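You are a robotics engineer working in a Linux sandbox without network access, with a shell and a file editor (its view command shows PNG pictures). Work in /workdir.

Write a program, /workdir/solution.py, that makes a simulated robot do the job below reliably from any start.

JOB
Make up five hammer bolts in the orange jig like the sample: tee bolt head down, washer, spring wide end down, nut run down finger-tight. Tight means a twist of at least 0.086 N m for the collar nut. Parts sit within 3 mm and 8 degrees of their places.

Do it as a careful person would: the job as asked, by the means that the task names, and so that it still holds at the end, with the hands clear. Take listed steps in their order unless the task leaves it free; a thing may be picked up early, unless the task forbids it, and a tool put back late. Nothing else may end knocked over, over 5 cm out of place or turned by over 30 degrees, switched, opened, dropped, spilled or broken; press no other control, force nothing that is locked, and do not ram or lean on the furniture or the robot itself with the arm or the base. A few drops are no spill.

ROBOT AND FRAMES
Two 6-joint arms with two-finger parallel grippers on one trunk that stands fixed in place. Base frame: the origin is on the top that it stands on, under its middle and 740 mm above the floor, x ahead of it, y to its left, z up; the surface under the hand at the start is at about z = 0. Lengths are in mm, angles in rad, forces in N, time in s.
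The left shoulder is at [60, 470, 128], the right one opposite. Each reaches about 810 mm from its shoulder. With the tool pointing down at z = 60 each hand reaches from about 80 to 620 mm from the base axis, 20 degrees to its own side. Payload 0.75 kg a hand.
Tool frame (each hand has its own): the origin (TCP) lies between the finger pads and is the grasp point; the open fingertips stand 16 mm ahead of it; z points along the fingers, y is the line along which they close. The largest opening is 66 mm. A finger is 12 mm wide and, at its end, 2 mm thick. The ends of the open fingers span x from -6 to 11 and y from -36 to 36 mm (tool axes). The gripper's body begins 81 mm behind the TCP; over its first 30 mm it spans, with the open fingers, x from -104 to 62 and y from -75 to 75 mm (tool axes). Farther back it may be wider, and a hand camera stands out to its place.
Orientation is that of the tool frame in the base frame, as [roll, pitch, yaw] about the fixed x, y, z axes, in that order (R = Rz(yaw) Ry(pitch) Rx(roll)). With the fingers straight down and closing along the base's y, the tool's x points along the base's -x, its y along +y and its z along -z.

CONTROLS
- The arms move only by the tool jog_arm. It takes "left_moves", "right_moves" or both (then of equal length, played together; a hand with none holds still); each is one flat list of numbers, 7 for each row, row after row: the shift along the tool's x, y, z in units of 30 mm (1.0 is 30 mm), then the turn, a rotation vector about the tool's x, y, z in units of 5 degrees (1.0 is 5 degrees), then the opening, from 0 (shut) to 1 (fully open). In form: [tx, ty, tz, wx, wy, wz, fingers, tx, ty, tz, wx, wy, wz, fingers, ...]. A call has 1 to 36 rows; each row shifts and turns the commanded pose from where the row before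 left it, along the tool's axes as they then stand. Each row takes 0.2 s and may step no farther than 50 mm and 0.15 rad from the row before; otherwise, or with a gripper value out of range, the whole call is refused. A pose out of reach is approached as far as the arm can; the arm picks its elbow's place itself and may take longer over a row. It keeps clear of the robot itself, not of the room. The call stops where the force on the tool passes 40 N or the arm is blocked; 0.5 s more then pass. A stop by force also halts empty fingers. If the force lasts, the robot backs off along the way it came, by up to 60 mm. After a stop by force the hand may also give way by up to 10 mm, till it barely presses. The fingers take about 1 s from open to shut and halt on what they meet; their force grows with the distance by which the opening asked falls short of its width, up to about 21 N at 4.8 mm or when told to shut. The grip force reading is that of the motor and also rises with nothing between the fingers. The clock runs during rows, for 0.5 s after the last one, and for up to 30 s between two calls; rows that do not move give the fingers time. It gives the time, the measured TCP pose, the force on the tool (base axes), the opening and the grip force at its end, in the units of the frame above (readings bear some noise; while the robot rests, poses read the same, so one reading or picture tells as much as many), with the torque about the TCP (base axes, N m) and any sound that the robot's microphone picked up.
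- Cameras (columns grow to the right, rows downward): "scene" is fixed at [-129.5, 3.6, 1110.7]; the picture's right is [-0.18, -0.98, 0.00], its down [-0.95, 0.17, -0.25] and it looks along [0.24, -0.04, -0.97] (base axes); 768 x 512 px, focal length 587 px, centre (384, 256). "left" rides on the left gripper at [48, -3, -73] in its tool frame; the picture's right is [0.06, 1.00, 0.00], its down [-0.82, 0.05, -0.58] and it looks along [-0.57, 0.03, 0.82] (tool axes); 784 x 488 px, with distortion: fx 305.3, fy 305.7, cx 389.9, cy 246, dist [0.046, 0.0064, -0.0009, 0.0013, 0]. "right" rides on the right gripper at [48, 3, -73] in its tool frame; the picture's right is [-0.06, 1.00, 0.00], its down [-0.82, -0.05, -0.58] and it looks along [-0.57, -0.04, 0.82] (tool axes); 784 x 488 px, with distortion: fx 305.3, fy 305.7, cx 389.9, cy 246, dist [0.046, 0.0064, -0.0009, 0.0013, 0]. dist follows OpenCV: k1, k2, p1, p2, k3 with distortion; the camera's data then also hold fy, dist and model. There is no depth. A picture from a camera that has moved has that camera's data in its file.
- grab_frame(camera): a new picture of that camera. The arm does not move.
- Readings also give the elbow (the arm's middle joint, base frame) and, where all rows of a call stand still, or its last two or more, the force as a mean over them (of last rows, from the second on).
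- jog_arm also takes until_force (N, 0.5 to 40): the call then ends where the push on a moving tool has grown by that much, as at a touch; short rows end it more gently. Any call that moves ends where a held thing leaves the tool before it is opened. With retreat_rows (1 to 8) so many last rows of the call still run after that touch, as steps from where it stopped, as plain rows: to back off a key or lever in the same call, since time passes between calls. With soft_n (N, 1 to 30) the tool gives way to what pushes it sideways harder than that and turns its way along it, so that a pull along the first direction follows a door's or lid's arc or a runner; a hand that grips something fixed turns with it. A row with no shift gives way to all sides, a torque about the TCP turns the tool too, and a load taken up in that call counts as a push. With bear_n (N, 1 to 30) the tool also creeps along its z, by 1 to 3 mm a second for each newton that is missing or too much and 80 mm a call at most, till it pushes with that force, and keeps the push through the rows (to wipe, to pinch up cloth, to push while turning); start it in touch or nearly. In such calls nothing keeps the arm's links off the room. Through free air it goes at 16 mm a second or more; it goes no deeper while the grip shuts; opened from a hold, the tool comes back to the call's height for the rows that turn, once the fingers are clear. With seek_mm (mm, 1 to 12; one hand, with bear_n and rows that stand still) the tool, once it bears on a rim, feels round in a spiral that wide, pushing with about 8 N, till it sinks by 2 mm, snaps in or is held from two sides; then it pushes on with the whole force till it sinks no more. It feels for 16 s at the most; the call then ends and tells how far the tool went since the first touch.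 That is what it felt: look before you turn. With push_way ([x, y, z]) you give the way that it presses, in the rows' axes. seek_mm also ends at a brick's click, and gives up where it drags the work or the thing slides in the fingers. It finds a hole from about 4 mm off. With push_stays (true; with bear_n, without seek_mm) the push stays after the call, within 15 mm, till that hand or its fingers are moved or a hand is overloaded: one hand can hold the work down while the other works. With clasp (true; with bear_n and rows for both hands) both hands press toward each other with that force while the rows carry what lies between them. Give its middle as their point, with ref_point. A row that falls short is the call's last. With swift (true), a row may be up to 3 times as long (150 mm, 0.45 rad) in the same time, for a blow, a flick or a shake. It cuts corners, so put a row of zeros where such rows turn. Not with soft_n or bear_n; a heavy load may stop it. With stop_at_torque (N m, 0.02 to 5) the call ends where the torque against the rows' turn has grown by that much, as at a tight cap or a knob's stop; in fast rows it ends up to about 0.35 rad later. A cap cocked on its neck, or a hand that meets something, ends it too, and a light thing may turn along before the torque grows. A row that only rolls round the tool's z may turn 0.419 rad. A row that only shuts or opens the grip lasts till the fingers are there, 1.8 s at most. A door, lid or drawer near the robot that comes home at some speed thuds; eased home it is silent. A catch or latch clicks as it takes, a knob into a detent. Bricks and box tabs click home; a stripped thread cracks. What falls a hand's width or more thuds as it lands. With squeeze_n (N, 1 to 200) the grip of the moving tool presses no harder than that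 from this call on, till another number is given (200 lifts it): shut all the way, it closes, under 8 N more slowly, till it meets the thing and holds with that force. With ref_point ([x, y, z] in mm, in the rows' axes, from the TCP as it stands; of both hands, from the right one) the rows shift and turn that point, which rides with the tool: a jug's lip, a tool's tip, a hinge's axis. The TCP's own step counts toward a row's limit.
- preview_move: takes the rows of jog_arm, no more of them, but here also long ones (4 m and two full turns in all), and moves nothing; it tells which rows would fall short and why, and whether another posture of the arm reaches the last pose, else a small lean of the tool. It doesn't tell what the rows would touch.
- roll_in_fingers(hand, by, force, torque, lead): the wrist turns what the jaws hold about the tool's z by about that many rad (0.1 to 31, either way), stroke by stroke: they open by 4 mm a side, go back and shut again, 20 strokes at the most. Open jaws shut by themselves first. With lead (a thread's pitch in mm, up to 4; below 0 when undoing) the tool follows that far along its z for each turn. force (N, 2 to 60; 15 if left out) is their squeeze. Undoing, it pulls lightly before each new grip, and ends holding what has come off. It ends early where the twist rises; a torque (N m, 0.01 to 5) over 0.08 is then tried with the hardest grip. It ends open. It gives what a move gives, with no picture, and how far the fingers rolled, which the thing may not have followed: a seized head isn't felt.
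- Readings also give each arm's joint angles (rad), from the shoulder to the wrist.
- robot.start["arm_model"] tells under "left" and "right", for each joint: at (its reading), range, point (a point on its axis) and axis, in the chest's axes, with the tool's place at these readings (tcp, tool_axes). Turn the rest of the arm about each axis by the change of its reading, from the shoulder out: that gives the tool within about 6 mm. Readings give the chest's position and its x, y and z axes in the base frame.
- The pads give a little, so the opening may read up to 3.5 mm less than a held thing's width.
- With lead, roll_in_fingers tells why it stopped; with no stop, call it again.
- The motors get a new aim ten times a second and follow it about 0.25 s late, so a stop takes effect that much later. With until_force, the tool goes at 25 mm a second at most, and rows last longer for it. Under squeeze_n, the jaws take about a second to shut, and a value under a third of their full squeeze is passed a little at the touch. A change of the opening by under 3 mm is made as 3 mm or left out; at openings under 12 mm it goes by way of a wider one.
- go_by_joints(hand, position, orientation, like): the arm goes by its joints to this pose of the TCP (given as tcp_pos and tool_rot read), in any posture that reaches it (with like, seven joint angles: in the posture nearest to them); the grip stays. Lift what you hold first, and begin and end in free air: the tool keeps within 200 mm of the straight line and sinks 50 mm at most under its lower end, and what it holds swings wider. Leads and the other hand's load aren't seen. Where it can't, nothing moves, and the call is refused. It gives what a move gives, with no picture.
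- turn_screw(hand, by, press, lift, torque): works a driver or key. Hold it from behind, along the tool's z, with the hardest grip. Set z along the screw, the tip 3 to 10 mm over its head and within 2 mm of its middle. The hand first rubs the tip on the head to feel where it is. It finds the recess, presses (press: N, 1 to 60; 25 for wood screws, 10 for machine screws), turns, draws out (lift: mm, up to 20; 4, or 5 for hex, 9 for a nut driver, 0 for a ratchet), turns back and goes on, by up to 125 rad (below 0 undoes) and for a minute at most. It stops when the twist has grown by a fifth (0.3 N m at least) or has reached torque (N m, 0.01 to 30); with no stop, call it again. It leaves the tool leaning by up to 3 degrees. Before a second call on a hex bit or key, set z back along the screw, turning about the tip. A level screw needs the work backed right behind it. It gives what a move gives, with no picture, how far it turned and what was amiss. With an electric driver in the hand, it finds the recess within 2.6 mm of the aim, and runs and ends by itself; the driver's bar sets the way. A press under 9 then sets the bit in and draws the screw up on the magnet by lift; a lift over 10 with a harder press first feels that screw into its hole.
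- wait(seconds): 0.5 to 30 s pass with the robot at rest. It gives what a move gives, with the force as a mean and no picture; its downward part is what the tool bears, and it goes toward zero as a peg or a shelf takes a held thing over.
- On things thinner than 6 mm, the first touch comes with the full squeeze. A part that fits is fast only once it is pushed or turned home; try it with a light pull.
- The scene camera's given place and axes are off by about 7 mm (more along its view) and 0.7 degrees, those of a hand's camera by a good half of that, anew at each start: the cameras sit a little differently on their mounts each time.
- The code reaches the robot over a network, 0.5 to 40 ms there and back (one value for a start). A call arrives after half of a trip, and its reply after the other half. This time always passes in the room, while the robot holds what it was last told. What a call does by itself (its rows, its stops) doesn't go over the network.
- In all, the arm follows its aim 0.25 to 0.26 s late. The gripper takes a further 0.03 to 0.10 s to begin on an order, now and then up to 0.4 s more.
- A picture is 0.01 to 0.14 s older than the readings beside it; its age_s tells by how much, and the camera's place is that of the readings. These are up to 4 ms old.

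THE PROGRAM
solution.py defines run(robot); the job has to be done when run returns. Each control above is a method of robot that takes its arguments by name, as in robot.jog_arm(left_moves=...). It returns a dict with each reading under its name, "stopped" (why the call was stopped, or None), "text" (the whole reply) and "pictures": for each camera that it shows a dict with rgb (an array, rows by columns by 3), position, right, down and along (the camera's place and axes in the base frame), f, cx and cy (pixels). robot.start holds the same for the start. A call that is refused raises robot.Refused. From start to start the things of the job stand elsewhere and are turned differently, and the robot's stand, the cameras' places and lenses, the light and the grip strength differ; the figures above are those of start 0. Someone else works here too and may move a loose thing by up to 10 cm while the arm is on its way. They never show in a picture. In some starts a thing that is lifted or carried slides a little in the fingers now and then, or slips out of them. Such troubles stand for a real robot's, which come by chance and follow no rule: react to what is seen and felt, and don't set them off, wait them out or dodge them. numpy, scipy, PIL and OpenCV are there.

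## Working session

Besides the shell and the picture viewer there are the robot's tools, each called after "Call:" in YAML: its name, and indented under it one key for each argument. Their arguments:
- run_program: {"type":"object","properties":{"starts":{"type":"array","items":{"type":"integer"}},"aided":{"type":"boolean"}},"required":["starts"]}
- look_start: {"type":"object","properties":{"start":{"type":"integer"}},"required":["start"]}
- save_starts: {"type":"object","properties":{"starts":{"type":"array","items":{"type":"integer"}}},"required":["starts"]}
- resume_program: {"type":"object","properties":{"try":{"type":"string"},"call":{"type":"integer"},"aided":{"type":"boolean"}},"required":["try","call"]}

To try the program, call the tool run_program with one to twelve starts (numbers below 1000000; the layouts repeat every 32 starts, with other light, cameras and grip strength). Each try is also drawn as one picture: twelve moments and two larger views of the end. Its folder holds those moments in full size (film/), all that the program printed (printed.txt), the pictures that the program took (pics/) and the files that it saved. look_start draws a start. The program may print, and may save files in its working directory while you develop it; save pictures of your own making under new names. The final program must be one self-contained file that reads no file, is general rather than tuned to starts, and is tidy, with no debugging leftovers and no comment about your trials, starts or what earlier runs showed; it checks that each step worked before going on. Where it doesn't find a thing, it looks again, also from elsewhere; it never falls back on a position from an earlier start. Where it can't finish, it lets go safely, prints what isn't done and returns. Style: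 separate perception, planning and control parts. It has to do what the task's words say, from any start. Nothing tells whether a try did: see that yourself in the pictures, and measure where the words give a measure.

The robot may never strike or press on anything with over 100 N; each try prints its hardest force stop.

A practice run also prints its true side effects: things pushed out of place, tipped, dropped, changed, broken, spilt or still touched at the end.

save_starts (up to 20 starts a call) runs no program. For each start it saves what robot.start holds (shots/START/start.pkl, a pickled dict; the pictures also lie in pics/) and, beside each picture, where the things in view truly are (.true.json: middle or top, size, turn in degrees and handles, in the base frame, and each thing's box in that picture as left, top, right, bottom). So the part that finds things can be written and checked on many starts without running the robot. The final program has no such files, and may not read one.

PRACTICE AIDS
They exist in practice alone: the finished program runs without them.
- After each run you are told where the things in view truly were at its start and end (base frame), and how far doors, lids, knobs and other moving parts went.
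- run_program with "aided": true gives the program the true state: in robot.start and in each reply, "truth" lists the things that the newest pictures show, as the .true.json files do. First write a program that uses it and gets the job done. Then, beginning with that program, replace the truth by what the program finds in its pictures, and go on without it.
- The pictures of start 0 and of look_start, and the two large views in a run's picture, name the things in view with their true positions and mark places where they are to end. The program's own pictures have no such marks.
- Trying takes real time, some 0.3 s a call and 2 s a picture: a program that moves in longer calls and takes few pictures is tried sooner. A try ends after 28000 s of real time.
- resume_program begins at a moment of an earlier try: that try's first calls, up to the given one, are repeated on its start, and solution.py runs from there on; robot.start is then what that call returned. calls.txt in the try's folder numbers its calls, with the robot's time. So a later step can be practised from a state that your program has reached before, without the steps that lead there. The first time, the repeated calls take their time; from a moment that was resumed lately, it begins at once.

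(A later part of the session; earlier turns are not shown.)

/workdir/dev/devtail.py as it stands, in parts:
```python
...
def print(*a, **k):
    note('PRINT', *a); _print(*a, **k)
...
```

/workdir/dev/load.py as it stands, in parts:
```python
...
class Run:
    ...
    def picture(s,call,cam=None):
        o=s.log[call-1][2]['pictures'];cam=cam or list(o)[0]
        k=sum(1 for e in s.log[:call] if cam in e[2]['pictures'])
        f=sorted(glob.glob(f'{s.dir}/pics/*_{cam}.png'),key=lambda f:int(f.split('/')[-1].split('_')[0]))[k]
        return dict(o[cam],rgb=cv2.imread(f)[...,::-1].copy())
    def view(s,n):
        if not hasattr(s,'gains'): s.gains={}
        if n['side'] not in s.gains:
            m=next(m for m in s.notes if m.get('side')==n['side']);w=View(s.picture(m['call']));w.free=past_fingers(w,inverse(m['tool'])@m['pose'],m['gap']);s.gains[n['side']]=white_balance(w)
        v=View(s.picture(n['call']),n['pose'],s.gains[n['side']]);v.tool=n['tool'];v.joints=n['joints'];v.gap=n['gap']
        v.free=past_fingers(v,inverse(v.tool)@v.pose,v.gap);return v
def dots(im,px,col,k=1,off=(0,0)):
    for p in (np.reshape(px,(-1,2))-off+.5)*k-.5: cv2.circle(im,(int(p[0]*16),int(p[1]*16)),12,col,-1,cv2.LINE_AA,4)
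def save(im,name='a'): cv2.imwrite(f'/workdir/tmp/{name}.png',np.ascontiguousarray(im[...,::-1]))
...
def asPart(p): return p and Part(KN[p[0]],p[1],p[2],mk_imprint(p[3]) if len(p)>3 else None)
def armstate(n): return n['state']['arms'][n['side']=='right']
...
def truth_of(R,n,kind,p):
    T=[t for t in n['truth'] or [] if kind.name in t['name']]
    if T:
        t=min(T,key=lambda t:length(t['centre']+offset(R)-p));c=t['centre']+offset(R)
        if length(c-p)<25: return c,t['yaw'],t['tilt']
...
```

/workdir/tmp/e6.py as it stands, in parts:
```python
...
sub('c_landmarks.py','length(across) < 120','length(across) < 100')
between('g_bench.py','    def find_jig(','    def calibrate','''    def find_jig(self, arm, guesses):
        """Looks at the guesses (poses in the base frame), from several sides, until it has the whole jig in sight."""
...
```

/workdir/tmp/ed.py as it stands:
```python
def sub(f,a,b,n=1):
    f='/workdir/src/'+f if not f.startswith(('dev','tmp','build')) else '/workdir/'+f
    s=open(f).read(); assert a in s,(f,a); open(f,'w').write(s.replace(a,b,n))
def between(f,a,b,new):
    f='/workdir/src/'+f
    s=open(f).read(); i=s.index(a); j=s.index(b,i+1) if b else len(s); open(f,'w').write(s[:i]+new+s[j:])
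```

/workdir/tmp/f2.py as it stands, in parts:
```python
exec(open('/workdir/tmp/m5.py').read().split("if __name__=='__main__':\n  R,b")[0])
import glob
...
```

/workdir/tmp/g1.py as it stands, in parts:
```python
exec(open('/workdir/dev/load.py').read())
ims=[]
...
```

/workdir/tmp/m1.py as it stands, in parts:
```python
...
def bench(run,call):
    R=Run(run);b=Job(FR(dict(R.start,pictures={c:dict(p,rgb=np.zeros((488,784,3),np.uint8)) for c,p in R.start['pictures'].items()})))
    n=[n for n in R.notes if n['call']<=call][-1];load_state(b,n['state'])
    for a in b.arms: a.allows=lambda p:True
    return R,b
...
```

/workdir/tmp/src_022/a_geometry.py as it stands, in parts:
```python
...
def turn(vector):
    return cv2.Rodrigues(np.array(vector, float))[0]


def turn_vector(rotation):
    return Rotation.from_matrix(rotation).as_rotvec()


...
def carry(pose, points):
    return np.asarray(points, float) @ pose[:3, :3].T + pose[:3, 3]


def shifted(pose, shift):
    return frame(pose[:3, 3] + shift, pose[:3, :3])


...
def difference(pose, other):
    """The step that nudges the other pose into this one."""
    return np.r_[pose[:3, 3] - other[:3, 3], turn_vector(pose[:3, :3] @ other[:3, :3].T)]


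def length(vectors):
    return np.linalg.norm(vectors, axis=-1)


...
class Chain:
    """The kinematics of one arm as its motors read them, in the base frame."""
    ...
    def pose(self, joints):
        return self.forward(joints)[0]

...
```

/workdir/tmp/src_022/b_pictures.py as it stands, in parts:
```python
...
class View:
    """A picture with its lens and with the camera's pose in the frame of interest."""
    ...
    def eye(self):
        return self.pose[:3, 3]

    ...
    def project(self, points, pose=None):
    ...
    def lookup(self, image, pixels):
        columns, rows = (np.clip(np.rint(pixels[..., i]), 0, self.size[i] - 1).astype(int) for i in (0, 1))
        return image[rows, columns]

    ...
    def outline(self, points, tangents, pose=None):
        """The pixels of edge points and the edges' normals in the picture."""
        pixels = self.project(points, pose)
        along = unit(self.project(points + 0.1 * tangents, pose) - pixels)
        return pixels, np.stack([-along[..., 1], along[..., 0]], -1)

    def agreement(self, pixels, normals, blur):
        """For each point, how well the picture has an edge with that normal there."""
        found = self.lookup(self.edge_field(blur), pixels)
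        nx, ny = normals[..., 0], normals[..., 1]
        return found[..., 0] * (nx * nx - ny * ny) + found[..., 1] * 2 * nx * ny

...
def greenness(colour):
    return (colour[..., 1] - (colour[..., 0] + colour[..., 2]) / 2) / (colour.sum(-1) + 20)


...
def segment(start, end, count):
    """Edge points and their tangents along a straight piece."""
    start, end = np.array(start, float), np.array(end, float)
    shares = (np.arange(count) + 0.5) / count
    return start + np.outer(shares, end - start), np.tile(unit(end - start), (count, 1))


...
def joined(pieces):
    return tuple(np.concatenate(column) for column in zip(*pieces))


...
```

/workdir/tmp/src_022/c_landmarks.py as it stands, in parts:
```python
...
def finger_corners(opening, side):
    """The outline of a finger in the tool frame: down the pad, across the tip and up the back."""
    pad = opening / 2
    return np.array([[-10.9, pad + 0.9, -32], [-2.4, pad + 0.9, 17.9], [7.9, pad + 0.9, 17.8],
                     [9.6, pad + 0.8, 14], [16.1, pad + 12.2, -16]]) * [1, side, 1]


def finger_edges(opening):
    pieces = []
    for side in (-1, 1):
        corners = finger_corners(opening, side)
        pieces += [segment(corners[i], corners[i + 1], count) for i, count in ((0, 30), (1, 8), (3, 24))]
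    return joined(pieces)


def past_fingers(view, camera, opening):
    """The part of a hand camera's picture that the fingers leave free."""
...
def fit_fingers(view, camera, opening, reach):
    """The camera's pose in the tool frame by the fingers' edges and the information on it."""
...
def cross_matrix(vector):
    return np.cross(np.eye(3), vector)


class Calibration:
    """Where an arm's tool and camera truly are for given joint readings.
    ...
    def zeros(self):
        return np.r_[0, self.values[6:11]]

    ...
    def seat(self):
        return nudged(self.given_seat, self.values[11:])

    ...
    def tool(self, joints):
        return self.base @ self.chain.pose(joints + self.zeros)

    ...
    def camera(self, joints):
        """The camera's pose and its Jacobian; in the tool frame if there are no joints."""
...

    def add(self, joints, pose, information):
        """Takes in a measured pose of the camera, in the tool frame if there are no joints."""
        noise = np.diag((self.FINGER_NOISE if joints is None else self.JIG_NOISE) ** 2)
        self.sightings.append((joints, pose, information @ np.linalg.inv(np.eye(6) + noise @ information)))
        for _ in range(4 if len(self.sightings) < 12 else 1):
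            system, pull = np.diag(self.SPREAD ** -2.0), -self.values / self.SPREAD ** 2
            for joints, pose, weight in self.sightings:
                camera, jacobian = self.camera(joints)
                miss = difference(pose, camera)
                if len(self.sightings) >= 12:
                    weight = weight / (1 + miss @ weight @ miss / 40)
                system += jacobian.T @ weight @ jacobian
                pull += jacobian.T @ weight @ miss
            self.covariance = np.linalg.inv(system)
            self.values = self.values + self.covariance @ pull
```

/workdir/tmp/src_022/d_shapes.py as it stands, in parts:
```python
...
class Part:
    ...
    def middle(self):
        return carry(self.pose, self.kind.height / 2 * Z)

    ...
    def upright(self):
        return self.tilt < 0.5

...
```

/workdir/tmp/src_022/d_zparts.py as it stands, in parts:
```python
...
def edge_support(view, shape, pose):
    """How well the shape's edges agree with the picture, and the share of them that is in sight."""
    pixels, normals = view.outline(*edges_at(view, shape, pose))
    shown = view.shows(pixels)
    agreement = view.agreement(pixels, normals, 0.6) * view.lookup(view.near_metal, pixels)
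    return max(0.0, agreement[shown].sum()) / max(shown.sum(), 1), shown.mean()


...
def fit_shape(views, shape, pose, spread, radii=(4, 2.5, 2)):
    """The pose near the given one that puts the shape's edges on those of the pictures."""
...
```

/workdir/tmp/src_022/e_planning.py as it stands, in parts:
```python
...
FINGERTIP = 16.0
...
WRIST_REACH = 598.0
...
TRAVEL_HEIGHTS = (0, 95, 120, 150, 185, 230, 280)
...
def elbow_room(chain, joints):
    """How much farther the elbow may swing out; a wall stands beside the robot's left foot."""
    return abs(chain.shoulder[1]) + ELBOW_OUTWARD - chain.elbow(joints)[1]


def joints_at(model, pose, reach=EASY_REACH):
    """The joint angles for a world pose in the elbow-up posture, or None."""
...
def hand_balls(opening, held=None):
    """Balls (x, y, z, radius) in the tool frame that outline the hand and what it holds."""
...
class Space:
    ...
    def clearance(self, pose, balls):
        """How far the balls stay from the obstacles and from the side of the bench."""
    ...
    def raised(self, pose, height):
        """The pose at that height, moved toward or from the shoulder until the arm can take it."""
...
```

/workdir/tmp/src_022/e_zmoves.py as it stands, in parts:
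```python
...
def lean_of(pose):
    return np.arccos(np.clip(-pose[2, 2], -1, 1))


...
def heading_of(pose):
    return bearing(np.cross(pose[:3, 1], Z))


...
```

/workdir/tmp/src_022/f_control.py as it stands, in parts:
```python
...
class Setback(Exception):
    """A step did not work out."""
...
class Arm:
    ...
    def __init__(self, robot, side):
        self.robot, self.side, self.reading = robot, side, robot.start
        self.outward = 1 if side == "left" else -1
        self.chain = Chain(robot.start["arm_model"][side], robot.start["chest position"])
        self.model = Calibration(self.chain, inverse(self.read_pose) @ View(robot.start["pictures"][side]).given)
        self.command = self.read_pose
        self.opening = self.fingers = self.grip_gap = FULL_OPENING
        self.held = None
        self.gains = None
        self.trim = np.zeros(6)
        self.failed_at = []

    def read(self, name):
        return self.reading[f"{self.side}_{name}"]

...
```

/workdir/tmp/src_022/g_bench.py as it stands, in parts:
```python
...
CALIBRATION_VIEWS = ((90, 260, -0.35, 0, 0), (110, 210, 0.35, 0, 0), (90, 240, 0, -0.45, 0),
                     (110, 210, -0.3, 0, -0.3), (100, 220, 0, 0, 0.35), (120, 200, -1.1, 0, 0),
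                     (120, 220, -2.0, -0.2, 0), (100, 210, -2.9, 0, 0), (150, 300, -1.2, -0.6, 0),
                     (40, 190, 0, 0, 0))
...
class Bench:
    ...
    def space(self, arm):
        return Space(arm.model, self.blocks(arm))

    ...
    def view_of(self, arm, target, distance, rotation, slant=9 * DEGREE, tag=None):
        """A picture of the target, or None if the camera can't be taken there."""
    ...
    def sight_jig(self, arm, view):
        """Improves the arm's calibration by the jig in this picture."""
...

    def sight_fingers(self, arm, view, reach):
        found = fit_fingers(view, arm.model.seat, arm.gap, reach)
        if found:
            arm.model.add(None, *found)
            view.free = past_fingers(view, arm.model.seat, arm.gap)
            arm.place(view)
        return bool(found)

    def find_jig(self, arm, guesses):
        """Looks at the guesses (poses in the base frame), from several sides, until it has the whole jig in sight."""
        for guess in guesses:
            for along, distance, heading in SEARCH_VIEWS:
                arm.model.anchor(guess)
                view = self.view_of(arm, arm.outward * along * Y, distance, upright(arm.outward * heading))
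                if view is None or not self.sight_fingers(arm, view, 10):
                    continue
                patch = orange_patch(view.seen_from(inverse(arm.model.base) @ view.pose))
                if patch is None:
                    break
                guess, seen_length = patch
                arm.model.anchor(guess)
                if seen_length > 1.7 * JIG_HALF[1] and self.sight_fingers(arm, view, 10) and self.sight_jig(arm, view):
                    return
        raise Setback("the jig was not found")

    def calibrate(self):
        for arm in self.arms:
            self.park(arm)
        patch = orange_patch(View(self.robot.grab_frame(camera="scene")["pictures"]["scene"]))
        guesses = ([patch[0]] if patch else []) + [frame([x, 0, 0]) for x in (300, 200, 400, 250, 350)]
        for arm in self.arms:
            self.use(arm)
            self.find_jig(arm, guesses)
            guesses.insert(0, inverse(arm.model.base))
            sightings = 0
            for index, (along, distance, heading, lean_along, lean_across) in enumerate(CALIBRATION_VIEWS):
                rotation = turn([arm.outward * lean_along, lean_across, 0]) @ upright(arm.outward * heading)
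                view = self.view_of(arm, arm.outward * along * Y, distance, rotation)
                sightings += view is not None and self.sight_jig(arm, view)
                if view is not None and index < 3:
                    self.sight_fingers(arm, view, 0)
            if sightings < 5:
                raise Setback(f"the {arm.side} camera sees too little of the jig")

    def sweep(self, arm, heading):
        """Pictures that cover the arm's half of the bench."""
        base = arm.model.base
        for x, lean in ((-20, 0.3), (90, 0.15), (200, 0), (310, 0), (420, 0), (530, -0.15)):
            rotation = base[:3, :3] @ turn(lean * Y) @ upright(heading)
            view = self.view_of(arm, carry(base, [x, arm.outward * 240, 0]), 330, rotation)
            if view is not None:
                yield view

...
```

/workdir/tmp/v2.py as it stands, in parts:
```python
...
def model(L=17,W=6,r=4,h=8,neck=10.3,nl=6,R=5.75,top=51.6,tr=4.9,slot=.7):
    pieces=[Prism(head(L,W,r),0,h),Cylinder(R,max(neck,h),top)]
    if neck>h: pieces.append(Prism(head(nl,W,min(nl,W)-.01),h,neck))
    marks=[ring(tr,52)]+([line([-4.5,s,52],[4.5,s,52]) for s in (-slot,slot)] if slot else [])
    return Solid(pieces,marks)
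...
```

View /workdir/tmp/a.png

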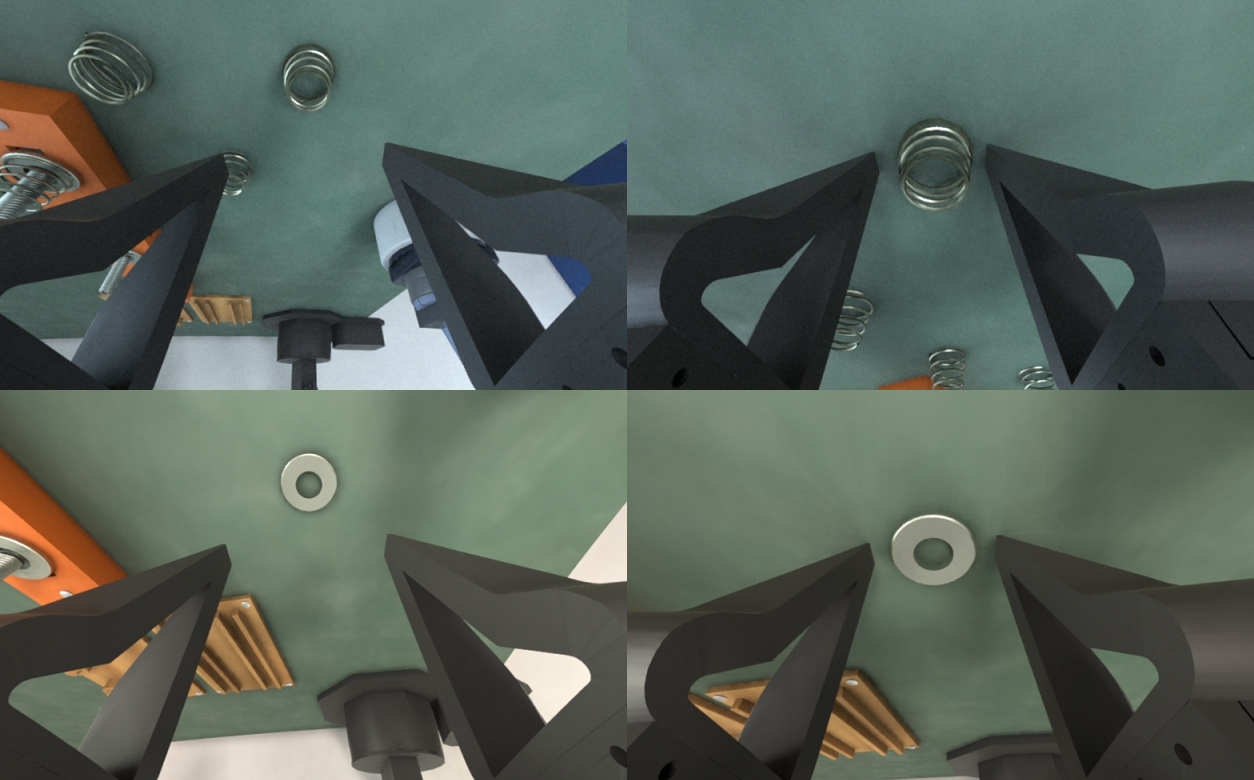

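```bash
cd /workdir && cat > tmp/g2.py <<'EOF'
exec(open('/workdir/dev/load.py').read())
def model_of(R,n):
    side=n['side'];m=Calibration.__new__(Calibration);m.__dict__.update(armstate(n)['model']);m.chain=Chain(R.start['arm_model'][side],R.start['chest position']);return m
def tool_doubt(m,q):
    cam,J=m.camera(q);p=carry(m.tool(q),FINGERTIP*Z);J=J.copy();J[:,11:]=0
    J=J[:3]-cross_matrix(p-cam[:3,3])@J[3:];return np.sqrt(np.diag(J@m.covariance@J.T))
if __name__=='__main__':
  for r in sys.argv[1:]:
    R=Run(r);print(r)
    for n in R.notes:
        if n['tag']=='low':
            v=R.view(n);m=model_of(R,n)
            p=min((asPart(p) for p in n['state']['loose']),key=lambda p:length(p.middle-v.tool[:3,3]))
            q=fit_shape([v],p.kind.shape,p.pose,(6,6,6,.01,.01,.25),(6,4,3,2,2))
            t=truth_of(R,n,p.kind,p.middle)
            if n['side']=='right' or p.pose[2,3]<3: print(' ',n['call'],n['side'][0],p.kind.name,p.middle[:2].round(),'free z',(q[2,3]-p.pose[2,3]).round(1),'%.2f'%edge_support(v,p.kind.shape,q)[0],'true-xy',t and (t[0]-p.middle)[:2],'doubt',tool_doubt(m,n['joints']),len(m.sightings))
EOF
python3 tmp/g2.py 022_start21 022_start17 022_start29
```

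```text
022_start21
  461 r spring [-140. -366.] free z -1.5 0.52 true-xy [-5.    1.44] doubt [0.95 0.81 0.56] 15
  492 r spring [ -40. -300.] free z 0.0 0.51 true-xy [-2.58  0.7 ] doubt [0.67 0.41 0.36] 16
022_start17
  144 l bolt [-95. 133.] free z 1.1 0.66 true-xy [-0.11 -0.15] doubt [0.18 0.37 0.23] 16
  227 l bolt [-242.  322.] free z 1.2 0.32 true-xy [-0.24 -0.41] doubt [0.47 0.56 0.4 ] 19
  277 l bolt [-240.  322.] free z 2.2 0.39 true-xy [-1.58  0.37] doubt [0.51 0.58 0.4 ] 19
  298 r bolt [-180.   25.] free z -0.8 0.52 true-xy [ 0.31 -0.04] doubt [0.38 0.6  0.4 ] 15
  445 r washer [-181.   24.] free z 0.0 0.00 true-xy None doubt [0.39 0.6  0.39] 16
  494 r washer [-196.  121.] free z -0.8 0.76 true-xy [0.54 1.04] doubt [0.58 0.59 0.48] 16
022_start29
  121 l bolt [-165.  309.] free z 0.7 0.71 true-xy [-0.05  0.34] doubt [0.55 0.59 0.38] 15
  232 r bolt [-181.   25.] free z -0.3 0.58 true-xy [1.23 0.46] doubt [0.33 0.53 0.39] 15
  359 r washer [-180.   23.] free z -1.6 0.81 true-xy [0.96 1.08] doubt [0.33 0.53 0.39] 16
  409 r washer [-181.   26.] free z -1.8 0.85 true-xy [-0.47  0.71] doubt [0.34 0.54 0.4 ] 16
  535 r spring [-111. -296.] free z -1.1 0.51 true-xy [-1.09  0.61] doubt [0.42 0.36 0.33] 17
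  640 r spring [-102. -392.] free z -0.8 0.64 true-xy [-1.32  0.42] doubt [0.59 0.28 0.39] 18
  661 r spring [-171. -187.] free z -0.3 0.53 true-xy [0.46 0.54] doubt [0.28 0.55 0.34] 19
  802 r spring [ -56. -331.] free z -0.7 0.42 true-xy [-0.27  1.16] doubt [0.4  0.19 0.31] 20
  821 r spring [  86. -159.] free z -1.3 0.51 true-xy [-0.31  1.09] doubt [0.18 0.21 0.23] 21
  840 l spring [-180.   24.] free z 0.9 0.61 true-xy [0.61 0.44] doubt [0.2  0.36 0.31] 23
  863 r nut [ 211. -350.] free z 0.6 0.68 true-xy None doubt [0.37 0.53 0.52] 21
  966 r nut [ -61. -187.] free z 0.5 0.76 true-xy [0.34 0.55] doubt [0.19 0.24 0.22] 22
  1071 r nut [ 122. -362.] free z 1.1 0.71 true-xy None doubt [0.36 0.39 0.39] 23
  1198 r nut [  20. -223.] free z 0.7 0.76 true-xy None doubt [0.22 0.15 0.21] 24
  1218 l nut [-180.   23.] free z 1.1 0.77 true-xy None doubt [0.2  0.36 0.31] 24
  1319 r nut [ 172. -193.] free z 0.5 0.77 true-xy None doubt [0.2  0.36 0.34] 24
  1341 l nut [-181.   25.] free z 0.8 0.76 true-xy None doubt [0.2  0.35 0.31] 25
```

```bash
cd /workdir && cat > tmp/g3.py <<'EOF'
exec(open('/workdir/tmp/g2.py').read().split("if __name__")[0])
r,side,call=sys.argv[1],sys.argv[2],int(sys.argv[3])
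R=Run(r);n=[n for n in R.notes if n['side']==side and n['call']<=call][-1];m=model_of(R,n)
print('values/spread',m.values/m.SPREAD)
for q,pose,W in m.sightings:
    cam,J=m.camera(q);miss=difference(pose,cam)
    print('F' if q is None else 'J',pose[:3,3].round(),(miss*[1,1,1,57,57,57]).round(2),'chi2 %.1f'%(miss@W@miss), '' if q is None else q.round(1))
EOF
python3 tmp/g3.py 022_start21 right 461; grep -n "SURVEY" runs/022_start21/notes.txt | head -2 | cut -c1-200;  grep -E "loose" runs/022_start21/notes.txt | cut -c1-80 | head -24
```

```text
values/spread [ 0.09 -0.09  6.   -1.06 -0.58  0.41 -0.19  0.4  -0.39 -0.01  0.55 -0.17 -0.35  1.31 -4.21  1.89 -5.97]
F [ 47.   0. -68.] [-0.59 -1.44  0.42 -0.11 -0.32 -0.06] chi2 28.4 
J [-93. -99. 332.] [ 2.34  2.36  1.34 -0.33  0.36 -0.11] chi2 21.5 [1.1 0.4 0.9 0.  1.7 1.2]
J [ -39. -105.  255.] [ 2.56  1.09  0.95 -0.19  0.75  0.03] chi2 34.6 [1.1 0.6 0.8 0.  1.7 0.7]
F [ 46.   0. -68.] [-0.67 -1.51  0.55 -0.14 -0.28 -0.1 ] chi2 31.7 
J [-30. -99. 204.] [ 0.47  1.42 -0.09 -0.06  0.13  0.08] chi2 23.6 [1.  0.5 1.1 0.  1.5 1.4]
F [ 46.   0. -68.] [-0.68 -1.53  0.34 -0.19 -0.24 -0.09] chi2 29.9 
J [ -36. -196.  217.] [ 1.37  0.83  0.44  0.    0.33 -0.03] chi2 7.7 [0.8 0.1 1.7 0.4 0.9 0.7]
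F [ 47.   0. -68.] [-0.61 -1.57  0.46 -0.18 -0.32 -0.11] chi2 32.3 
J [ -90. -120.  192.] [ 3.29  3.23  3.51 -0.48  2.16 -0.43] chi2 178.1 [ 1.2  0.4  1.4 -0.3  1.3  1. ]
J [  29. -123.  218.] [-0.13  0.01  0.12 -0.2  -0.61  0.1 ] chi2 62.8 [0.8 0.7 0.8 0.3 1.7 0.8]
J [ -13. -151.  196.] [ 1.54 -1.41  0.38 -0.01  0.94 -0.  ] chi2 62.2 [ 1.   0.6  1.1  0.   1.5 -0.1]
J [   6. -200.  206.] [-7.54 -4.88 -0.07  0.3  -2.26  0.11] chi2 367.0 [ 1.   0.3  1.5  0.1  1.2 -1.1]
J [  30. -115.  211.] [-2.17 -3.54  0.63  0.37 -1.15  0.15] chi2 272.8 [ 1.1  0.5  1.1  0.   1.5 -1.8]
J [ -20. -361.  218.] [-2.82 -6.99 -3.2   0.26 -0.44 -0.29] chi2 551.2 [ 0.5 -0.2  2.   0.6  1.  -0.9]
J [-41. -59. 183.] [-0.97  0.78 -0.17 -0.3  -0.22 -0.07] chi2 29.5 [1.1 0.7 1.  0.  1.4 1.1]
1:114 SURVEY w0.80 w0.79 w0.77 w0.76 w0.66 b0.65 b0.63 b0.60 b0.60 n0.60 n0.56 s0.55 b0.55 n0.54 n0.54 n0.50 s0.49 s0.47 s0.44 s0.44 b0.35 b0.32 b0.30 n0.28 b0.28 n0.30/110 b0.25 s0.24 s0.27/99 n0.26/
92:567 SURVEY n0.60 n0.59 n0.57 n0.56 s0.54 n0.54 s0.47 s0.39 b0.35 n0.32 n0.27 n0.26 n0.29/110 n0.24 n0.24/111 n0.24/110 n0.20/180 b0.20/90
118 loose bolt 0.70 [0.6 -0.1 0.0] 5.98 0.62
138 loose bolt 0.74 [0.1 -0.3 0.4] 5.97 0.40
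161 loose bolt 0.71 [0.5 -0.0 0.2] 6.04 0.31
181 loose bolt 0.75 [0.3 -0.1 0.1] 6.17 0.54
212 loose bolt 0.72 [1.2 -0.8 -0.0] 5.73 0.41
239 loose washer 0.87 [0.3 0.6 0.4] 17.82 0.49
259 loose washer 0.87 [0.2 0.7 0.9] 17.81 0.47
277 loose washer 0.85 [0.6 0.6 0.9] 17.59 0.48
296 loose washer 0.84 [0.2 0.0 0.8] 17.84 0.28
315 loose washer 0.85 [0.1 0.0 -0.0] 17.88 0.31
453 loose spring 0.70 [5.2 4.0 -0.1] -0.65 1.73
484 loose spring 0.71 [1.1 0.8 0.3] -0.17 0.63
518 loose spring 0.54 [2.8 6.4 0.1] -0.48 1.18
521 loose spring 0.56 [-1.6 -0.4 0.1] -0.60 2.04
572 loose spring 0.60 [0.8 2.8 0.6] -0.43 1.41
624 loose spring 0.48 [2.3 2.7 -0.0] -0.37 1.02
676 loose spring 0.55 [0.3 5.6 -0.1] -0.47 1.38
728 loose spring 0.55 [-2.0 4.7 0.5] -0.49 1.66
782 loose spring 0.61 [3.3 0.7 0.8] -0.63 1.72
833 loose spring 0.51 [-1.9 2.8 0.9] -0.57 1.59
886 loose spring 0.62 [4.9 3.1 -0.0] -0.53 1.72
```

```bash
cd /workdir && cat > tmp/g4.py <<'EOF'
exec(open('/workdir/tmp/g2.py').read().split("if __name__")[0])
def solve(m,S,spread,robust=False,its=15):
    m=copy.copy(m);m.values=np.zeros(17)
    for _ in range(its):
        A,b=np.diag(spread**-2.0),-m.values/spread**2
        for q,pose,W in S:
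            cam,J=m.camera(q);miss=difference(pose,cam)
            A+=J.T@W@J;b+=J.T@W@miss
        m.values=m.values+np.linalg.solve(A,b)
    return m,np.array([(lambda d:d@W@d)(difference(pose,m.camera(q)[0])) for q,pose,W in S])
if __name__=='__main__':
  R=Run('022_start21');n=[n for n in R.notes if n['side']=='right' and n['call']<=461][-1];m=model_of(R,n)
  S=m.sightings;sp=m.SPREAD
  for name,SS,s in (('all',S,sp),('nofingers',[x for x in S if x[0] is not None],sp),('wide',S,sp*5),('wide nof',[x for x in S if x[0] is not None],sp*5)):
    mm,c=solve(m,SS,s);print(name,mm.values/sp,'\n   chi2',c.round())
  for r in sorted(glob.glob('/workdir/runs/02[02]_*')):
    R=Run(r.split('/')[-1])
    if len(R.notes)<30: continue
    out=[]
    for side in('left','right'):
        n=[n for n in R.notes if n['side']==side][-1];m=model_of(R,n)
        c=np.array([(lambda d:d@W@d)(difference(pose,m.camera(q)[0])) for q,pose,W in m.sightings])
        out.append('%2d med %4.1f max %3.0f zs %.1f'%(len(c),np.median(c),c.max(),abs(m.values/m.SPREAD).max()))
    print(r.split('/')[-1],*out,sep=' | ')
EOF
python3 tmp/g4.py
```

```text
all [ 0.03 -0.09  6.62  0.29 -0.88  0.37  0.32  0.88 -0.47 -0.21  0.55 -0.07 -0.02  1.15 -3.55  2.68 -6.91] 
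   chi2 [ 92.  24.  55.  98.  27.  95.  29.  99. 166.  77.  11.  67.  33. 148.  46.]
nofingers [-0.04 -0.06  0.54  0.43 -1.08  0.27  0.81 -0.2  -0.45 -0.02  0.02  0.1   0.81 -1.01 -2.63  2.17 -0.04] 
   chi2 [13. 50.  2. 47. 35. 17.  9. 10. 50. 17.  5.]
wide [ 0.03 -0.09  7.78  0.59 -0.9   0.37  0.64  0.93 -0.48 -0.25  0.61 -0.07 -0.07  1.18 -3.65  2.74 -7.71] 
   chi2 [ 88.  23.  49.  93.  26.  90.  27.  93. 175.  87.  11.  67.  35. 143.  46.]
wide nof [-0.03 -0.05  0.65  0.86 -1.38  0.28  1.05 -0.18 -0.45 -0.03  0.03  0.08  0.8  -1.02 -2.67  2.3  -0.04] 
   chi2 [13. 51.  2. 46. 37. 19. 10. 11. 44. 16.  5.]
020_start11 | 26 med  3.6 max  45 zs 1.6 | 27 med  9.4 max  70 zs 1.6
020_start13 | 33 med  4.5 max 304 zs 2.8 | 20 med  3.5 max  59 zs 1.6
020_start14 | 26 med  4.5 max  72 zs 2.1 | 25 med  5.3 max 104 zs 1.8
020_start20 | 17 med  1.9 max  90 zs 2.0 | 16 med 11.7 max 236 zs 1.7
020_start23 | 28 med  2.0 max  39 zs 1.4 | 22 med 11.7 max  86 zs 1.7
020_start30 | 33 med  2.3 max  56 zs 2.6 | 22 med  7.9 max  37 zs 1.5
020_start31 | 27 med  3.3 max 226 zs 1.2 | 26 med  3.6 max 221 zs 2.0
020_start5 | 20 med  2.3 max  71 zs 1.7 | 16 med  6.8 max  41 zs 1.5
020_start8 | 26 med  4.9 max  27 zs 1.8 | 27 med  3.5 max  56 zs 1.9
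020_start9 | 27 med  3.5 max 138 zs 1.4 | 26 med  2.2 max 176 zs 2.2
022_start12 | 25 med  4.2 max 177 zs 1.1 | 28 med  3.9 max 186 zs 1.3
022_start15 | 27 med  2.4 max  46 zs 1.5 | 26 med  6.9 max  78 zs 2.7
022_start16 | 27 med  4.7 max  59 zs 1.6 | 26 med  4.1 max  27 zs 1.6
022_start17 | 23 med  7.3 max 122 zs 1.4 | 16 med 17.2 max 124 zs 2.3
022_start18 | 26 med  6.2 max 24552 zs 1.9 | 30 med  4.6 max 125 zs 3.2
022_start20 | 25 med  3.7 max 322 zs 1.8 | 23 med 19.2 max 115 zs 1.9
022_start21 | 25 med  4.8 max 223 zs 1.7 | 17 med 63.6 max 383 zs 6.4
022_start24 | 19 med 11.5 max 198 zs 1.3 | 15 med  4.3 max  28 zs 2.3
022_start26 | 27 med  6.3 max  95 zs 1.8 | 26 med  7.5 max  55 zs 2.0
022_start27 | 27 med  7.3 max  58 zs 1.2 | 26 med  4.7 max  99 zs 1.5
022_start28 | 27 med  4.5 max 323 zs 2.5 | 26 med  4.2 max 177 zs 3.4
022_start29 | 27 med  8.2 max 163 zs 2.6 | 26 med  4.5 max  38 zs 1.5
```

```bash
cd /workdir && cat > tmp/g5.py <<'EOF'
exec(open('/workdir/tmp/g4.py').read().split("if __name__")[0])
R=Run('022_start21');N=[n for n in R.notes if n['side']=='right'];n=[n for n in N if n['call']<=461][-1];m=model_of(R,n)
S=m.sightings;m2,_=solve(m,[x for x in S if x[0] is not None],m.SPREAD)
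v=R.view(N[1]);print(v.gap,v.focal,v.centre,v.distortion,m.given_seat[:3,3],m2.seat[:3,3],S[0][1][:3,3], turn_vector(S[0][1][:3,:3]@m.given_seat[:3,:3].T)*57)
k=2;im=cv2.resize(np.uint8(255*(v.rgb/255.)**.6)[130:420,80:704],None,fx=k,fy=k,interpolation=cv2.INTER_CUBIC)
P=finger_edges(v.gap)[0]
dots(im,v.project(P,S[3][1]),(255,0,0),k,(80,130));dots(im,v.project(P,m2.seat),(0,255,255),k,(80,130))
save(im)
EOF
python3 tmp/g5.py
```

```text
Traceback (most recent call last):
  File "/workdir/tmp/g5.py", line 1, in <module>
    exec(open('/workdir/tmp/g4.py').read().split("if __name__")[0])
    ~~~~^^^^^^^^^^^^^^^^^^^^^^^^^^^^^^^^^^^^^^^^^^^^^^^^^^^^^^^^^^^
  File "<string>", line 1
    exec(open('/workdir/tmp/g2.py').read().split("
                                                 ^
SyntaxError: unterminated string literal (detected at line 1)
```

```bash
cd /workdir && cat >> dev/load.py <<'EOF'
def model_of(R,n):
    side=n['side'];m=Calibration.__new__(Calibration);m.__dict__.update(armstate(n)['model']);m.chain=Chain(R.start['arm_model'][side],R.start['chest position']);return m
def solve(m,S,spread,its=15):
    m=copy.copy(m);m.values=np.zeros(len(spread))
    for _ in range(its):
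        A,b=np.diag(spread**-2.0),-m.values/spread**2
        for q,pose,W in S:
            cam,J=m.camera(q);miss=difference(pose,cam)
            A+=J.T@W@J;b+=J.T@W@miss
        m.values=m.values+np.linalg.solve(A,b)
    return m,np.array([(lambda d:d@W@d)(difference(pose,m.camera(q)[0])) for q,pose,W in S])
EOF
sed -i "1s#.*#exec(open('/workdir/dev/load.py').read())#" tmp/g5.py; python3 tmp/g5.py
```

```text
65.9 [305.3 305.7] [389.9 246. ] [ 0.05  0.01 -0.    0.    0.  ] [ 47.69   2.95 -73.42] [ 48.06   5.78 -76.97] [ 46.52   0.3  -68.41] [-1.02  0.09 -1.37]
```

View /workdir/tmp/a.png

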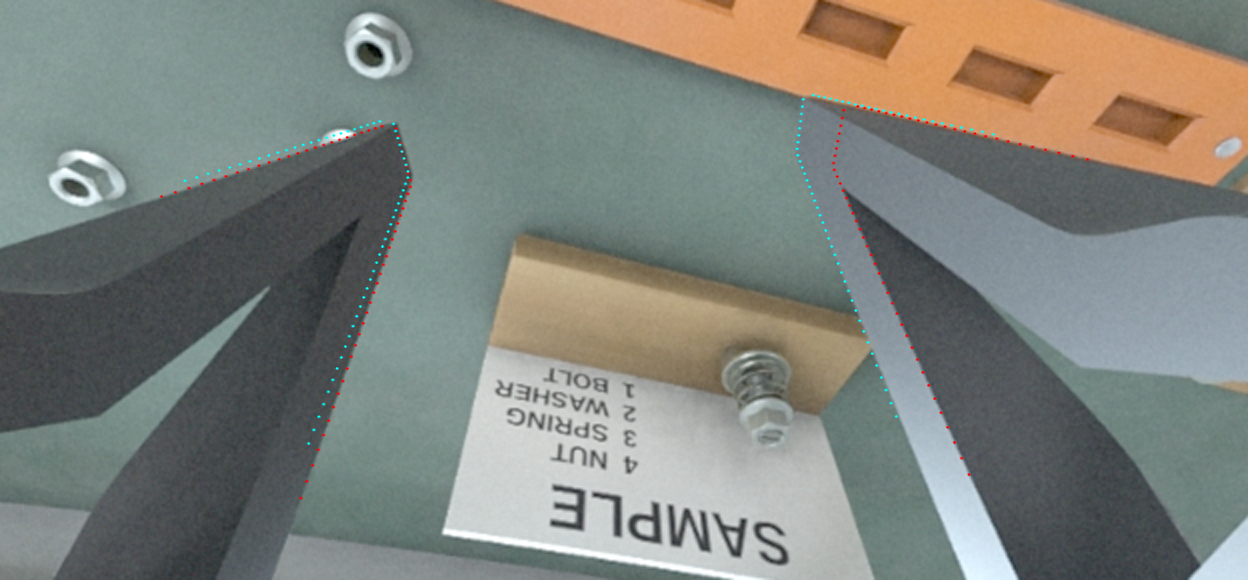

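```bash
cd /workdir && cat > tmp/e2.py <<'EOF'
exec(open('/workdir/tmp/ed.py').read())
between('c_landmarks.py','def finger_edges(','def past_fingers(','''def finger_edges(opening):
    """The fingers' edges, running so that their normals in the picture point outward."""
    pieces = []
    for side in (-1, 1):
        corners = finger_corners(opening, side)
        pieces += [segment(*corners[i:i + 2][::-side], count) for i, count in ((0, 30), (1, 8), (3, 24))]
    return joined(pieces)


''')
between('c_landmarks.py','def fit_fingers(','    step = np.zeros(6)\n    for radius in (6, 3, 3)','''def fit_fingers(view, camera, opening, reach):
    """The camera's pose in the tool frame by the fingers' edges and the information on it, or None."""
    view = View(view.picture, gains=view.gains)
    points, tangents = finger_edges(opening)
    shifts = np.array(list(itertools.product(np.arange(-reach, reach + 0.1), repeat=3)))
    pixels, normals = view.project(points - shifts[:, None], camera), view.outline(points, tangents, camera)[1]
    table = np.clip(greenness(view.colour) / 0.05, 0, 1)
    contrast = view.lookup(table, pixels + 4 * normals) - view.lookup(table, pixels - 4 * normals)
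    camera = shifted(camera, shifts[(view.agreement(pixels, normals, 3) + contrast).mean(1).argmax()])
''')
EOF
python3 tmp/e2.py; cat > tmp/g6.py <<'EOF'
exec(open('/workdir/dev/load.py').read())
for r in sorted(glob.glob('/workdir/runs/02[02]_*')):
    R=Run(r.split('/')[-1])
    if len(R.notes)<30: continue
    out=[]
    for side in('left','right'):
        N=[n for n in R.notes if n['side']==side];m=model_of(R,N[-1])
        J=[x for x in m.sightings if x[0] is not None][:11];m2,c=solve(m,J,m.SPREAD)
        F=[fit_fingers(R.view(n),m.given_seat,n['gap'],10) for n in N[:10:2]]
        D=np.array([difference(f[0],m2.seat)[:3] for f in F if f])
        out.append('%d %s sd %.1f old %s'%(len(D),np.median(D,0).round(1),length(D.std(0)),difference(m.sightings[0][1],m2.seat)[:3].round(1)))
    print(r.split('/')[-1][4:],*out,sep=' | ')
v=R.view(N[0]);P,T=finger_edges(66);px,nn=v.outline(P,T,m.seat);print(px[[0,70]],nn[[0,70]])
EOF
python3 tmp/g6.py
```

```text
start11 | 5 [ 0.6  0.9 -1.1] sd 0.1 old [ 0.7  1.1 -1.1] | 5 [ 1.4 -1.7 -0.8] sd 0.0 old [ 1.4 -1.7 -0.8]
start13 | 5 [ 1.5  0.8 -0.5] sd 0.0 old [ 1.5  0.8 -0.5] | 5 [ 1.1 -0.5 -0.2] sd 0.1 old [ 1.1 -0.5 -0.1]
start14 | 5 [ 1.4 -0.1 -0.1] sd 0.1 old [ 1.4 -0.  -0.1] | 5 [ 1.3 -1.5 -0.6] sd 0.1 old [ 1.3 -1.5 -0.7]
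start20 | 5 [ 0.   0.1 -0.4] sd 0.0 old [ 0.   0.1 -0.4] | 5 [ 0.2 -1.1 -0. ] sd 0.1 old [ 0.2 -1.1 -0. ]
start23 | 5 [ 0.8  0.2 -1. ] sd 0.1 old [ 0.8  0.3 -1. ] | 5 [ 1.3 -1.2 -0.5] sd 0.3 old [ 1.3 -1.2 -0.5]
start30 | 5 [ 0.6  0.3 -1. ] sd 0.2 old [ 0.6  0.3 -1.1] | 5 [ 1.3 -0.8 -0.1] sd 0.1 old [ 1.4 -0.8 -0.2]
start31 | 5 [ 0.6  0.1 -1.4] sd 0.0 old [ 0.6  0.1 -1.5] | 5 [ 0.7 -0.8 -0.3] sd 0.4 old [ 0.7 -0.8 -0.3]
start5 | 5 [ 0.7  0.2 -0.8] sd 0.0 old [ 0.7  0.2 -0.9] | 5 [ 1.5  0.4 -0.2] sd 0.0 old [ 1.5  0.4 -0.2]
start8 | 5 [ 1.3  0.3 -0.5] sd 1.3 old [ 1.3  0.4 -0.5] | 5 [ 1.5 -0.7 -0.4] sd 0.2 old [ 1.5 -0.7 -0.4]
start9 | 5 [ 0.5  1.8 -1.7] sd 0.1 old [ 0.6  1.9 -1.7] | 5 [ 0.9 -0.2 -0.5] sd 0.1 old [ 0.9 -0.2 -0.5]
start12 | 5 [ 0.5  0.3 -1.2] sd 0.1 old [ 0.5  0.3 -1.2] | 5 [ 1.  -1.  -0.7] sd 0.1 old [ 1.1 -0.9 -0.7]
start15 | 5 [ 0.4 -0.2 -1.1] sd 0.2 old [ 0.5 -0.1 -1.1] | 5 [ 1.  -0.4  0.6] sd 0.0 old [ 1.1 -0.4  0.6]
start16 | 5 [ 1.   0.2 -0.4] sd 0.0 old [ 1.   0.2 -0.4] | 5 [-0.  -0.3 -0.4] sd 0.3 old [ 0.1 -0.1 -0.4]
start17 | 5 [ 1.3  1.2 -0.7] sd 0.0 old [ 1.4  1.2 -0.7] | 5 [ 0.6 -1.1 -0.3] sd 1.1 old [ 0.7 -1.  -0.3]
start18 | 5 [ 0.6  0.5 -1.7] sd 0.1 old [ 0.7  0.5 -1.7] | 5 [ 0.8 -1.4 -0.4] sd 0.8 old [ 0.8 -1.3 -0.4]
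start20 | 5 [ 1.  -0.1  0.4] sd 0.0 old [ 1.  -0.1  0.4] | 5 [-0.1 -1.9 -0.6] sd 0.1 old [-0.  -1.9 -0.6]
start21 | 5 [ 1.1  0.3 -1. ] sd 0.1 old [ 1.1  0.4 -1.1] | 5 [ 1.1 -1.3 -1.1] sd 0.1 old [-1.5 -5.5  8.6]
start24 | 5 [ 1.   1.9 -1. ] sd 0.1 old [ 1.1  1.8 -1. ] | 5 [ 0.9 -0.5 -0.3] sd 0.3 old [ 1.  -0.4 -0.3]
start26 | 5 [ 1.   0.8 -0.2] sd 0.1 old [ 1.   0.8 -0.2] | 5 [ 0.  -0.8 -0.4] sd 0.1 old [ 0.1 -0.7 -0.4]
start27 | 5 [ 0.9  1.2 -1.1] sd 0.1 old [ 0.9  1.2 -1.1] | 5 [ 0.8 -1.2 -0.7] sd 0.1 old [ 0.9 -1.2 -0.7]
start28 | 5 [ 1.1 -0.1 -1.3] sd 0.7 old [ 1.2 -0.1 -1.3] | 5 [ 1.3 -0.4 -0.5] sd 0.2 old [ 1.4 -0.4 -0.7]
start29 | 5 [ 1.3 -0.6  0.2] sd 0.1 old [ 1.3 -0.6  0.1] | 5 [ 0.6 -0.5  0.5] sd 0.5 old [ 0.6 -0.4  0.5]
[[241.54 362.22]
 [506.71 235.12]] [[ 0.94  0.33]
 [-0.92  0.39]]
```

```bash
cd /workdir && cat > tmp/e3.py <<'EOF'
exec(open('/workdir/tmp/ed.py').read())
between('c_landmarks.py','    def add(self, joints, pose, information):',None,'''    def add(self, joints, pose, information):
        """Takes in a measured pose of the camera, in the tool frame if there are no joints."""
        noise = np.diag((self.FINGER_NOISE if joints is None else self.JIG_NOISE) ** 2)
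        self.sightings.append((joints, pose, information @ np.linalg.inv(np.eye(6) + noise @ information)))
        for _ in range(3):
            self.improve(wary=len(self.sightings) >= 12)

    def reseat(self, fits):
        """Replaces what is known from the fingers by those of these fits that agree with each other."""
        usual = np.median([pose[:3, 3] for pose, _ in fits], axis=0)
        self.sightings = [sighting for sighting in self.sightings if sighting[0] is not None]
        for fit in sorted(fits, key=lambda fit: length(fit[0][:3, 3] - usual))[:3]:
            self.add(None, *fit)

    def improve(self, wary):
        """One Gauss-Newton step; a wary one discounts the sightings that fit badly."""
        system, pull = np.diag(self.SPREAD ** -2.0), -self.values / self.SPREAD ** 2
        for joints, pose, weight in self.sightings:
            camera, jacobian = self.camera(joints)
            miss = difference(pose, camera)
            weight = weight / (1 + wary * miss @ weight @ miss / 40)
            system += jacobian.T @ weight @ jacobian
            pull += jacobian.T @ weight @ miss
        self.covariance = np.linalg.inv(system)
        self.values = self.values + self.covariance @ pull
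''')
sub('c_landmarks.py','def fit_fingers(view, camera, opening, reach):','def fit_fingers(view, camera, opening):')
sub('c_landmarks.py','np.arange(-reach, reach + 0.1), repeat=3','np.arange(-11.0, 12), repeat=3')
sub('g_bench.py','''    def sight_fingers(self, arm, view, reach):
        found = fit_fingers(view, arm.model.seat, arm.gap, reach)''','''    def sight_fingers(self, arm, view):
        """Improves the camera's seat on the hand by the fingers in this picture."""
        found = fit_fingers(view, arm.model.given_seat, arm.gap)''')
sub('g_bench.py','self.sight_fingers(arm, view, 10)','self.sight_fingers(arm, view)',2)
between('g_bench.py','            sightings = 0\n','    def sweep(','''            sightings, fits = 0, []
            for along, distance, heading, lean_along, lean_across in CALIBRATION_VIEWS:
                rotation = turn([arm.outward * lean_along, lean_across, 0]) @ upright(arm.outward * heading)
                if view := self.view_of(arm, arm.outward * along * Y, distance, rotation):
                    sightings += self.sight_jig(arm, view)
                    fits += filter(None, [fit_fingers(view, arm.model.given_seat, arm.gap)])
            if sightings < 5 or not fits:
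                raise Setback(f"the {arm.side} camera sees too little of the jig and the fingers")
            arm.model.reseat(fits)

''')
EOF
python3 tmp/e3.py; cat tmp/m1.py | head -20; grep -n -B7 -A3 -E "no clear way|no washer" runs/022_start27/notes.txt | cut -c1-170; awk '/DIRECT|RELAY/{printf "%s:%s%s%s ", $1,substr($2,1,1),substr($3,1,1),substr($4,1,1)}' runs/022_start27/notes.txt
```

```text
exec(open('/workdir/dev/load.py').read())
class FR:
    def __init__(s,start): s.start=start
def bench(run,call):
    R=Run(run);b=Job(FR(dict(R.start,pictures={c:dict(p,rgb=np.zeros((488,784,3),np.uint8)) for c,p in R.start['pictures'].items()})))
    n=[n for n in R.notes if n['call']<=call][-1];load_state(b,n['state'])
    for a in b.arms: a.allows=lambda p:True
    return R,b
if __name__=='__main__':
    R,b=bench('019_start8',875);off=offset(R)
    print([np.round(s[[0,4,8,12,16]]) for s in b.fixtures.stands])
    spot=np.array([-160,20,0.])
    for y in range(-200,21,30):
        row=''
        for x in range(545,660,18):
            for yaw in (0,20,40):
                p=Part(NUT,frame(np.array([x,y,0])+off,turn(yaw*DEGREE*Z)),.7);b.loose=[p]
                m=b.plan(b.arms[1],p,lambda h:onto_table(h,spot))
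                row+=str(int(lean_of(m.grasp)/DEGREE/10)) if m else '.'
            row+=' '
35-852 held 0.42 [-0.2 0.3 -0.5 0.1 0.1 -2.1]
36-854 entry [-0.5 0.0 0.4]
37-856 down [0.1 0.0 -1.2]
38-858 seated 0.50 [0.3 0.0 14.0]
39-862 RELAY bolt left [-261.6 323.0 26.0] [-162.3 20.9 49.1] 25.00
40-866 loose bolt 0.49 [-0.7 -0.3 0.1] 0.02 0.44
41-871 low 0.54 [0.4 -0.6 0.3] [-0.2 0.5 -0.1]
42:875 PRINT Setback: the left arm finds no clear way.
43-880 held 0.47 [-0.9 0.5 1.6 -0.1 0.1 -1.1]
44-885 loose bolt 0.72 [-0.4 -0.0 2.8] 0.14 0.34
45-885 DIRECT bolt right [-100.2 75.6 26.2] 0 0.00
--
73-967 DIRECT washer left [99.7 274.8 19.6] 1 16.00
74-970 loose washer 0.77 [-0.1 0.4 0.4] 17.87 0.42
75-974 low 0.72 [-0.0 -0.3 -0.1] [0.0 0.1 -0.5]
76-979 held 0.79 [-0.2 0.0 0.6 -0.0 -0.7 -1.4]
77-981 entry [-0.3 -0.4 0.1]
78-983 down [-0.0 0.5 -0.4]
79-985 seated 0.66 [0.2 0.2 24.6]
80:986 PRINT Setback: no washer is in sight and in reach.
81-1027 SURVEY w0.77 n0.73 n0.72 n0.70 n0.69 s0.56 s0.54 s0.54 n0.51 s0.48 s0.42 n0.28 s0.26 n0.25 n0.25 n0.24 n0.27/115 n0.26/115 n0.25/115 s0.20/99
82-1027 RELAY washer left [39.9 364.6 19.9] [-160.0 23.1 16.6] 0.00
83-1032 loose washer 0.88 [0.3 0.2 0.1] 17.89 0.32
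114:Dbl 136:Dbl 156:Dbl 479:Rbl 818:Rbl 837:Dbl 862:Rbl 885:Dbr 906:Dwl 928:Dwl 947:Dwl 967:Dwl 1027:Rwl 1047:Dwr 1066:Dsr 1187:Dsr 1209:Dsr 1229:Dsr 1458:Rsr 1480:Dsl 1503:Dnr 1625:Dnr 1743:Dnr 1868:Rnr 1886:Dnl 1986:Rnr 2011:Dnl 
```

```bash
cd /workdir && python3 - <<'EOF'
exec(open('/workdir/dev/load.py').read())
import collections
for r in ('022_start27','022_start18','022_start20'):
  R=Run(r);last=None;cnt=0;out=[]
  for i,(nm,k,o) in enumerate(R.log):
    if nm==last: cnt+=1
    else:
        if cnt>10 and last=='preview_move': out.append((i,cnt))
        last=nm;cnt=1
  print(r,collections.Counter(x[0] for x in R.log),out)
EOF
cat > tmp/g7.py <<'EOF'
exec(open('/workdir/tmp/m1.py').read().split("if __name__")[0])
def at(run,call):
    R,b=bench(run,call);last=[o for nm,k,o in R.log[:call] if 'clock' in o][-1]
    for a in b.arms: a.reading=last
    return R,b
if __name__=='__main__':
  for run,call,side in (('022_start17',500,1),('022_start27',875,0)):
    R,b=at(run,call);a=b.arms[side];sp=b.space(a);balls=hand_balls(66 if side else 12)
    print(run,a.pose[:3,3],heading_of(a.pose),lean_of(a.pose),a.joints,'clear',sp.clearance(a.pose,balls),'elbow',elbow_room(a.chain,a.joints),'joints_at',joints_at(a.model,a.pose,WRIST_REACH))
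    for h in TRAVEL_HEIGHTS:
        r=sp.raised(a.pose,h);print(h,r is not None and (r[:3,3].round(),round(sp.clearance(r,balls),1)))
EOF
python3 tmp/g7.py
```

```text
022_start27 Counter({'preview_move': 910, 'jog_arm': 845, 'grab_frame': 243, 'go_by_joints': 136, 'wait': 10}) [(479, 303), (818, 297), (1187, 102), (1458, 205)]
022_start18 Counter({'jog_arm': 863, 'preview_move': 494, 'grab_frame': 231, 'go_by_joints': 117, 'wait': 10}) [(485, 116), (630, 99), (698, 18), (819, 101), (986, 146)]
022_start20 Counter({'jog_arm': 930, 'grab_frame': 231, 'go_by_joints': 123, 'preview_move': 70, 'wait': 10}) [(540, 68)]
022_start17 [-195.1   122.49  114.98] 1.4495963654052268 0.14302258737567372 [1.47 0.72 0.85 0.05 1.39 0.06] clear 18.0 elbow 735.7298987533155 joints_at [1.47 0.72 0.85 0.05 1.39 0.06]
0 (array([-195.,  122.,  115.]), np.float64(18.0))
95 (array([-195.,  122.,  115.]), np.float64(18.0))
120 (array([-195.,  122.,  120.]), np.float64(18.0))
150 (array([-195.,  122.,  150.]), np.float64(18.0))
185 (array([-197.,  103.,  185.]), np.float64(18.0))
230 (array([-199.,   83.,  230.]), np.float64(10.8))
280 (array([-202.,   43.,  280.]), np.float64(-1.2))
022_start27 [-260.98  317.57  124.98] -1.5058025485670985 0.4422002330220541 [ 1.61 -0.23  2.25 -0.    1.56  0.09] clear 18.0 elbow 24.215765582321183 joints_at [ 1.61 -0.23  2.25 -0.    1.56  0.09]
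0 (array([-261.,  318.,  125.]), np.float64(18.0))
95 (array([-261.,  318.,  125.]), np.float64(18.0))
120 (array([-261.,  318.,  125.]), np.float64(18.0))
150 (array([-261.,  318.,  150.]), np.float64(18.0))
185 (array([-261.,  318.,  185.]), np.float64(18.0))
230 (array([-263.,  298.,  230.]), np.float64(18.0))
280 (array([-263.,  298.,  280.]), np.float64(18.0))
```

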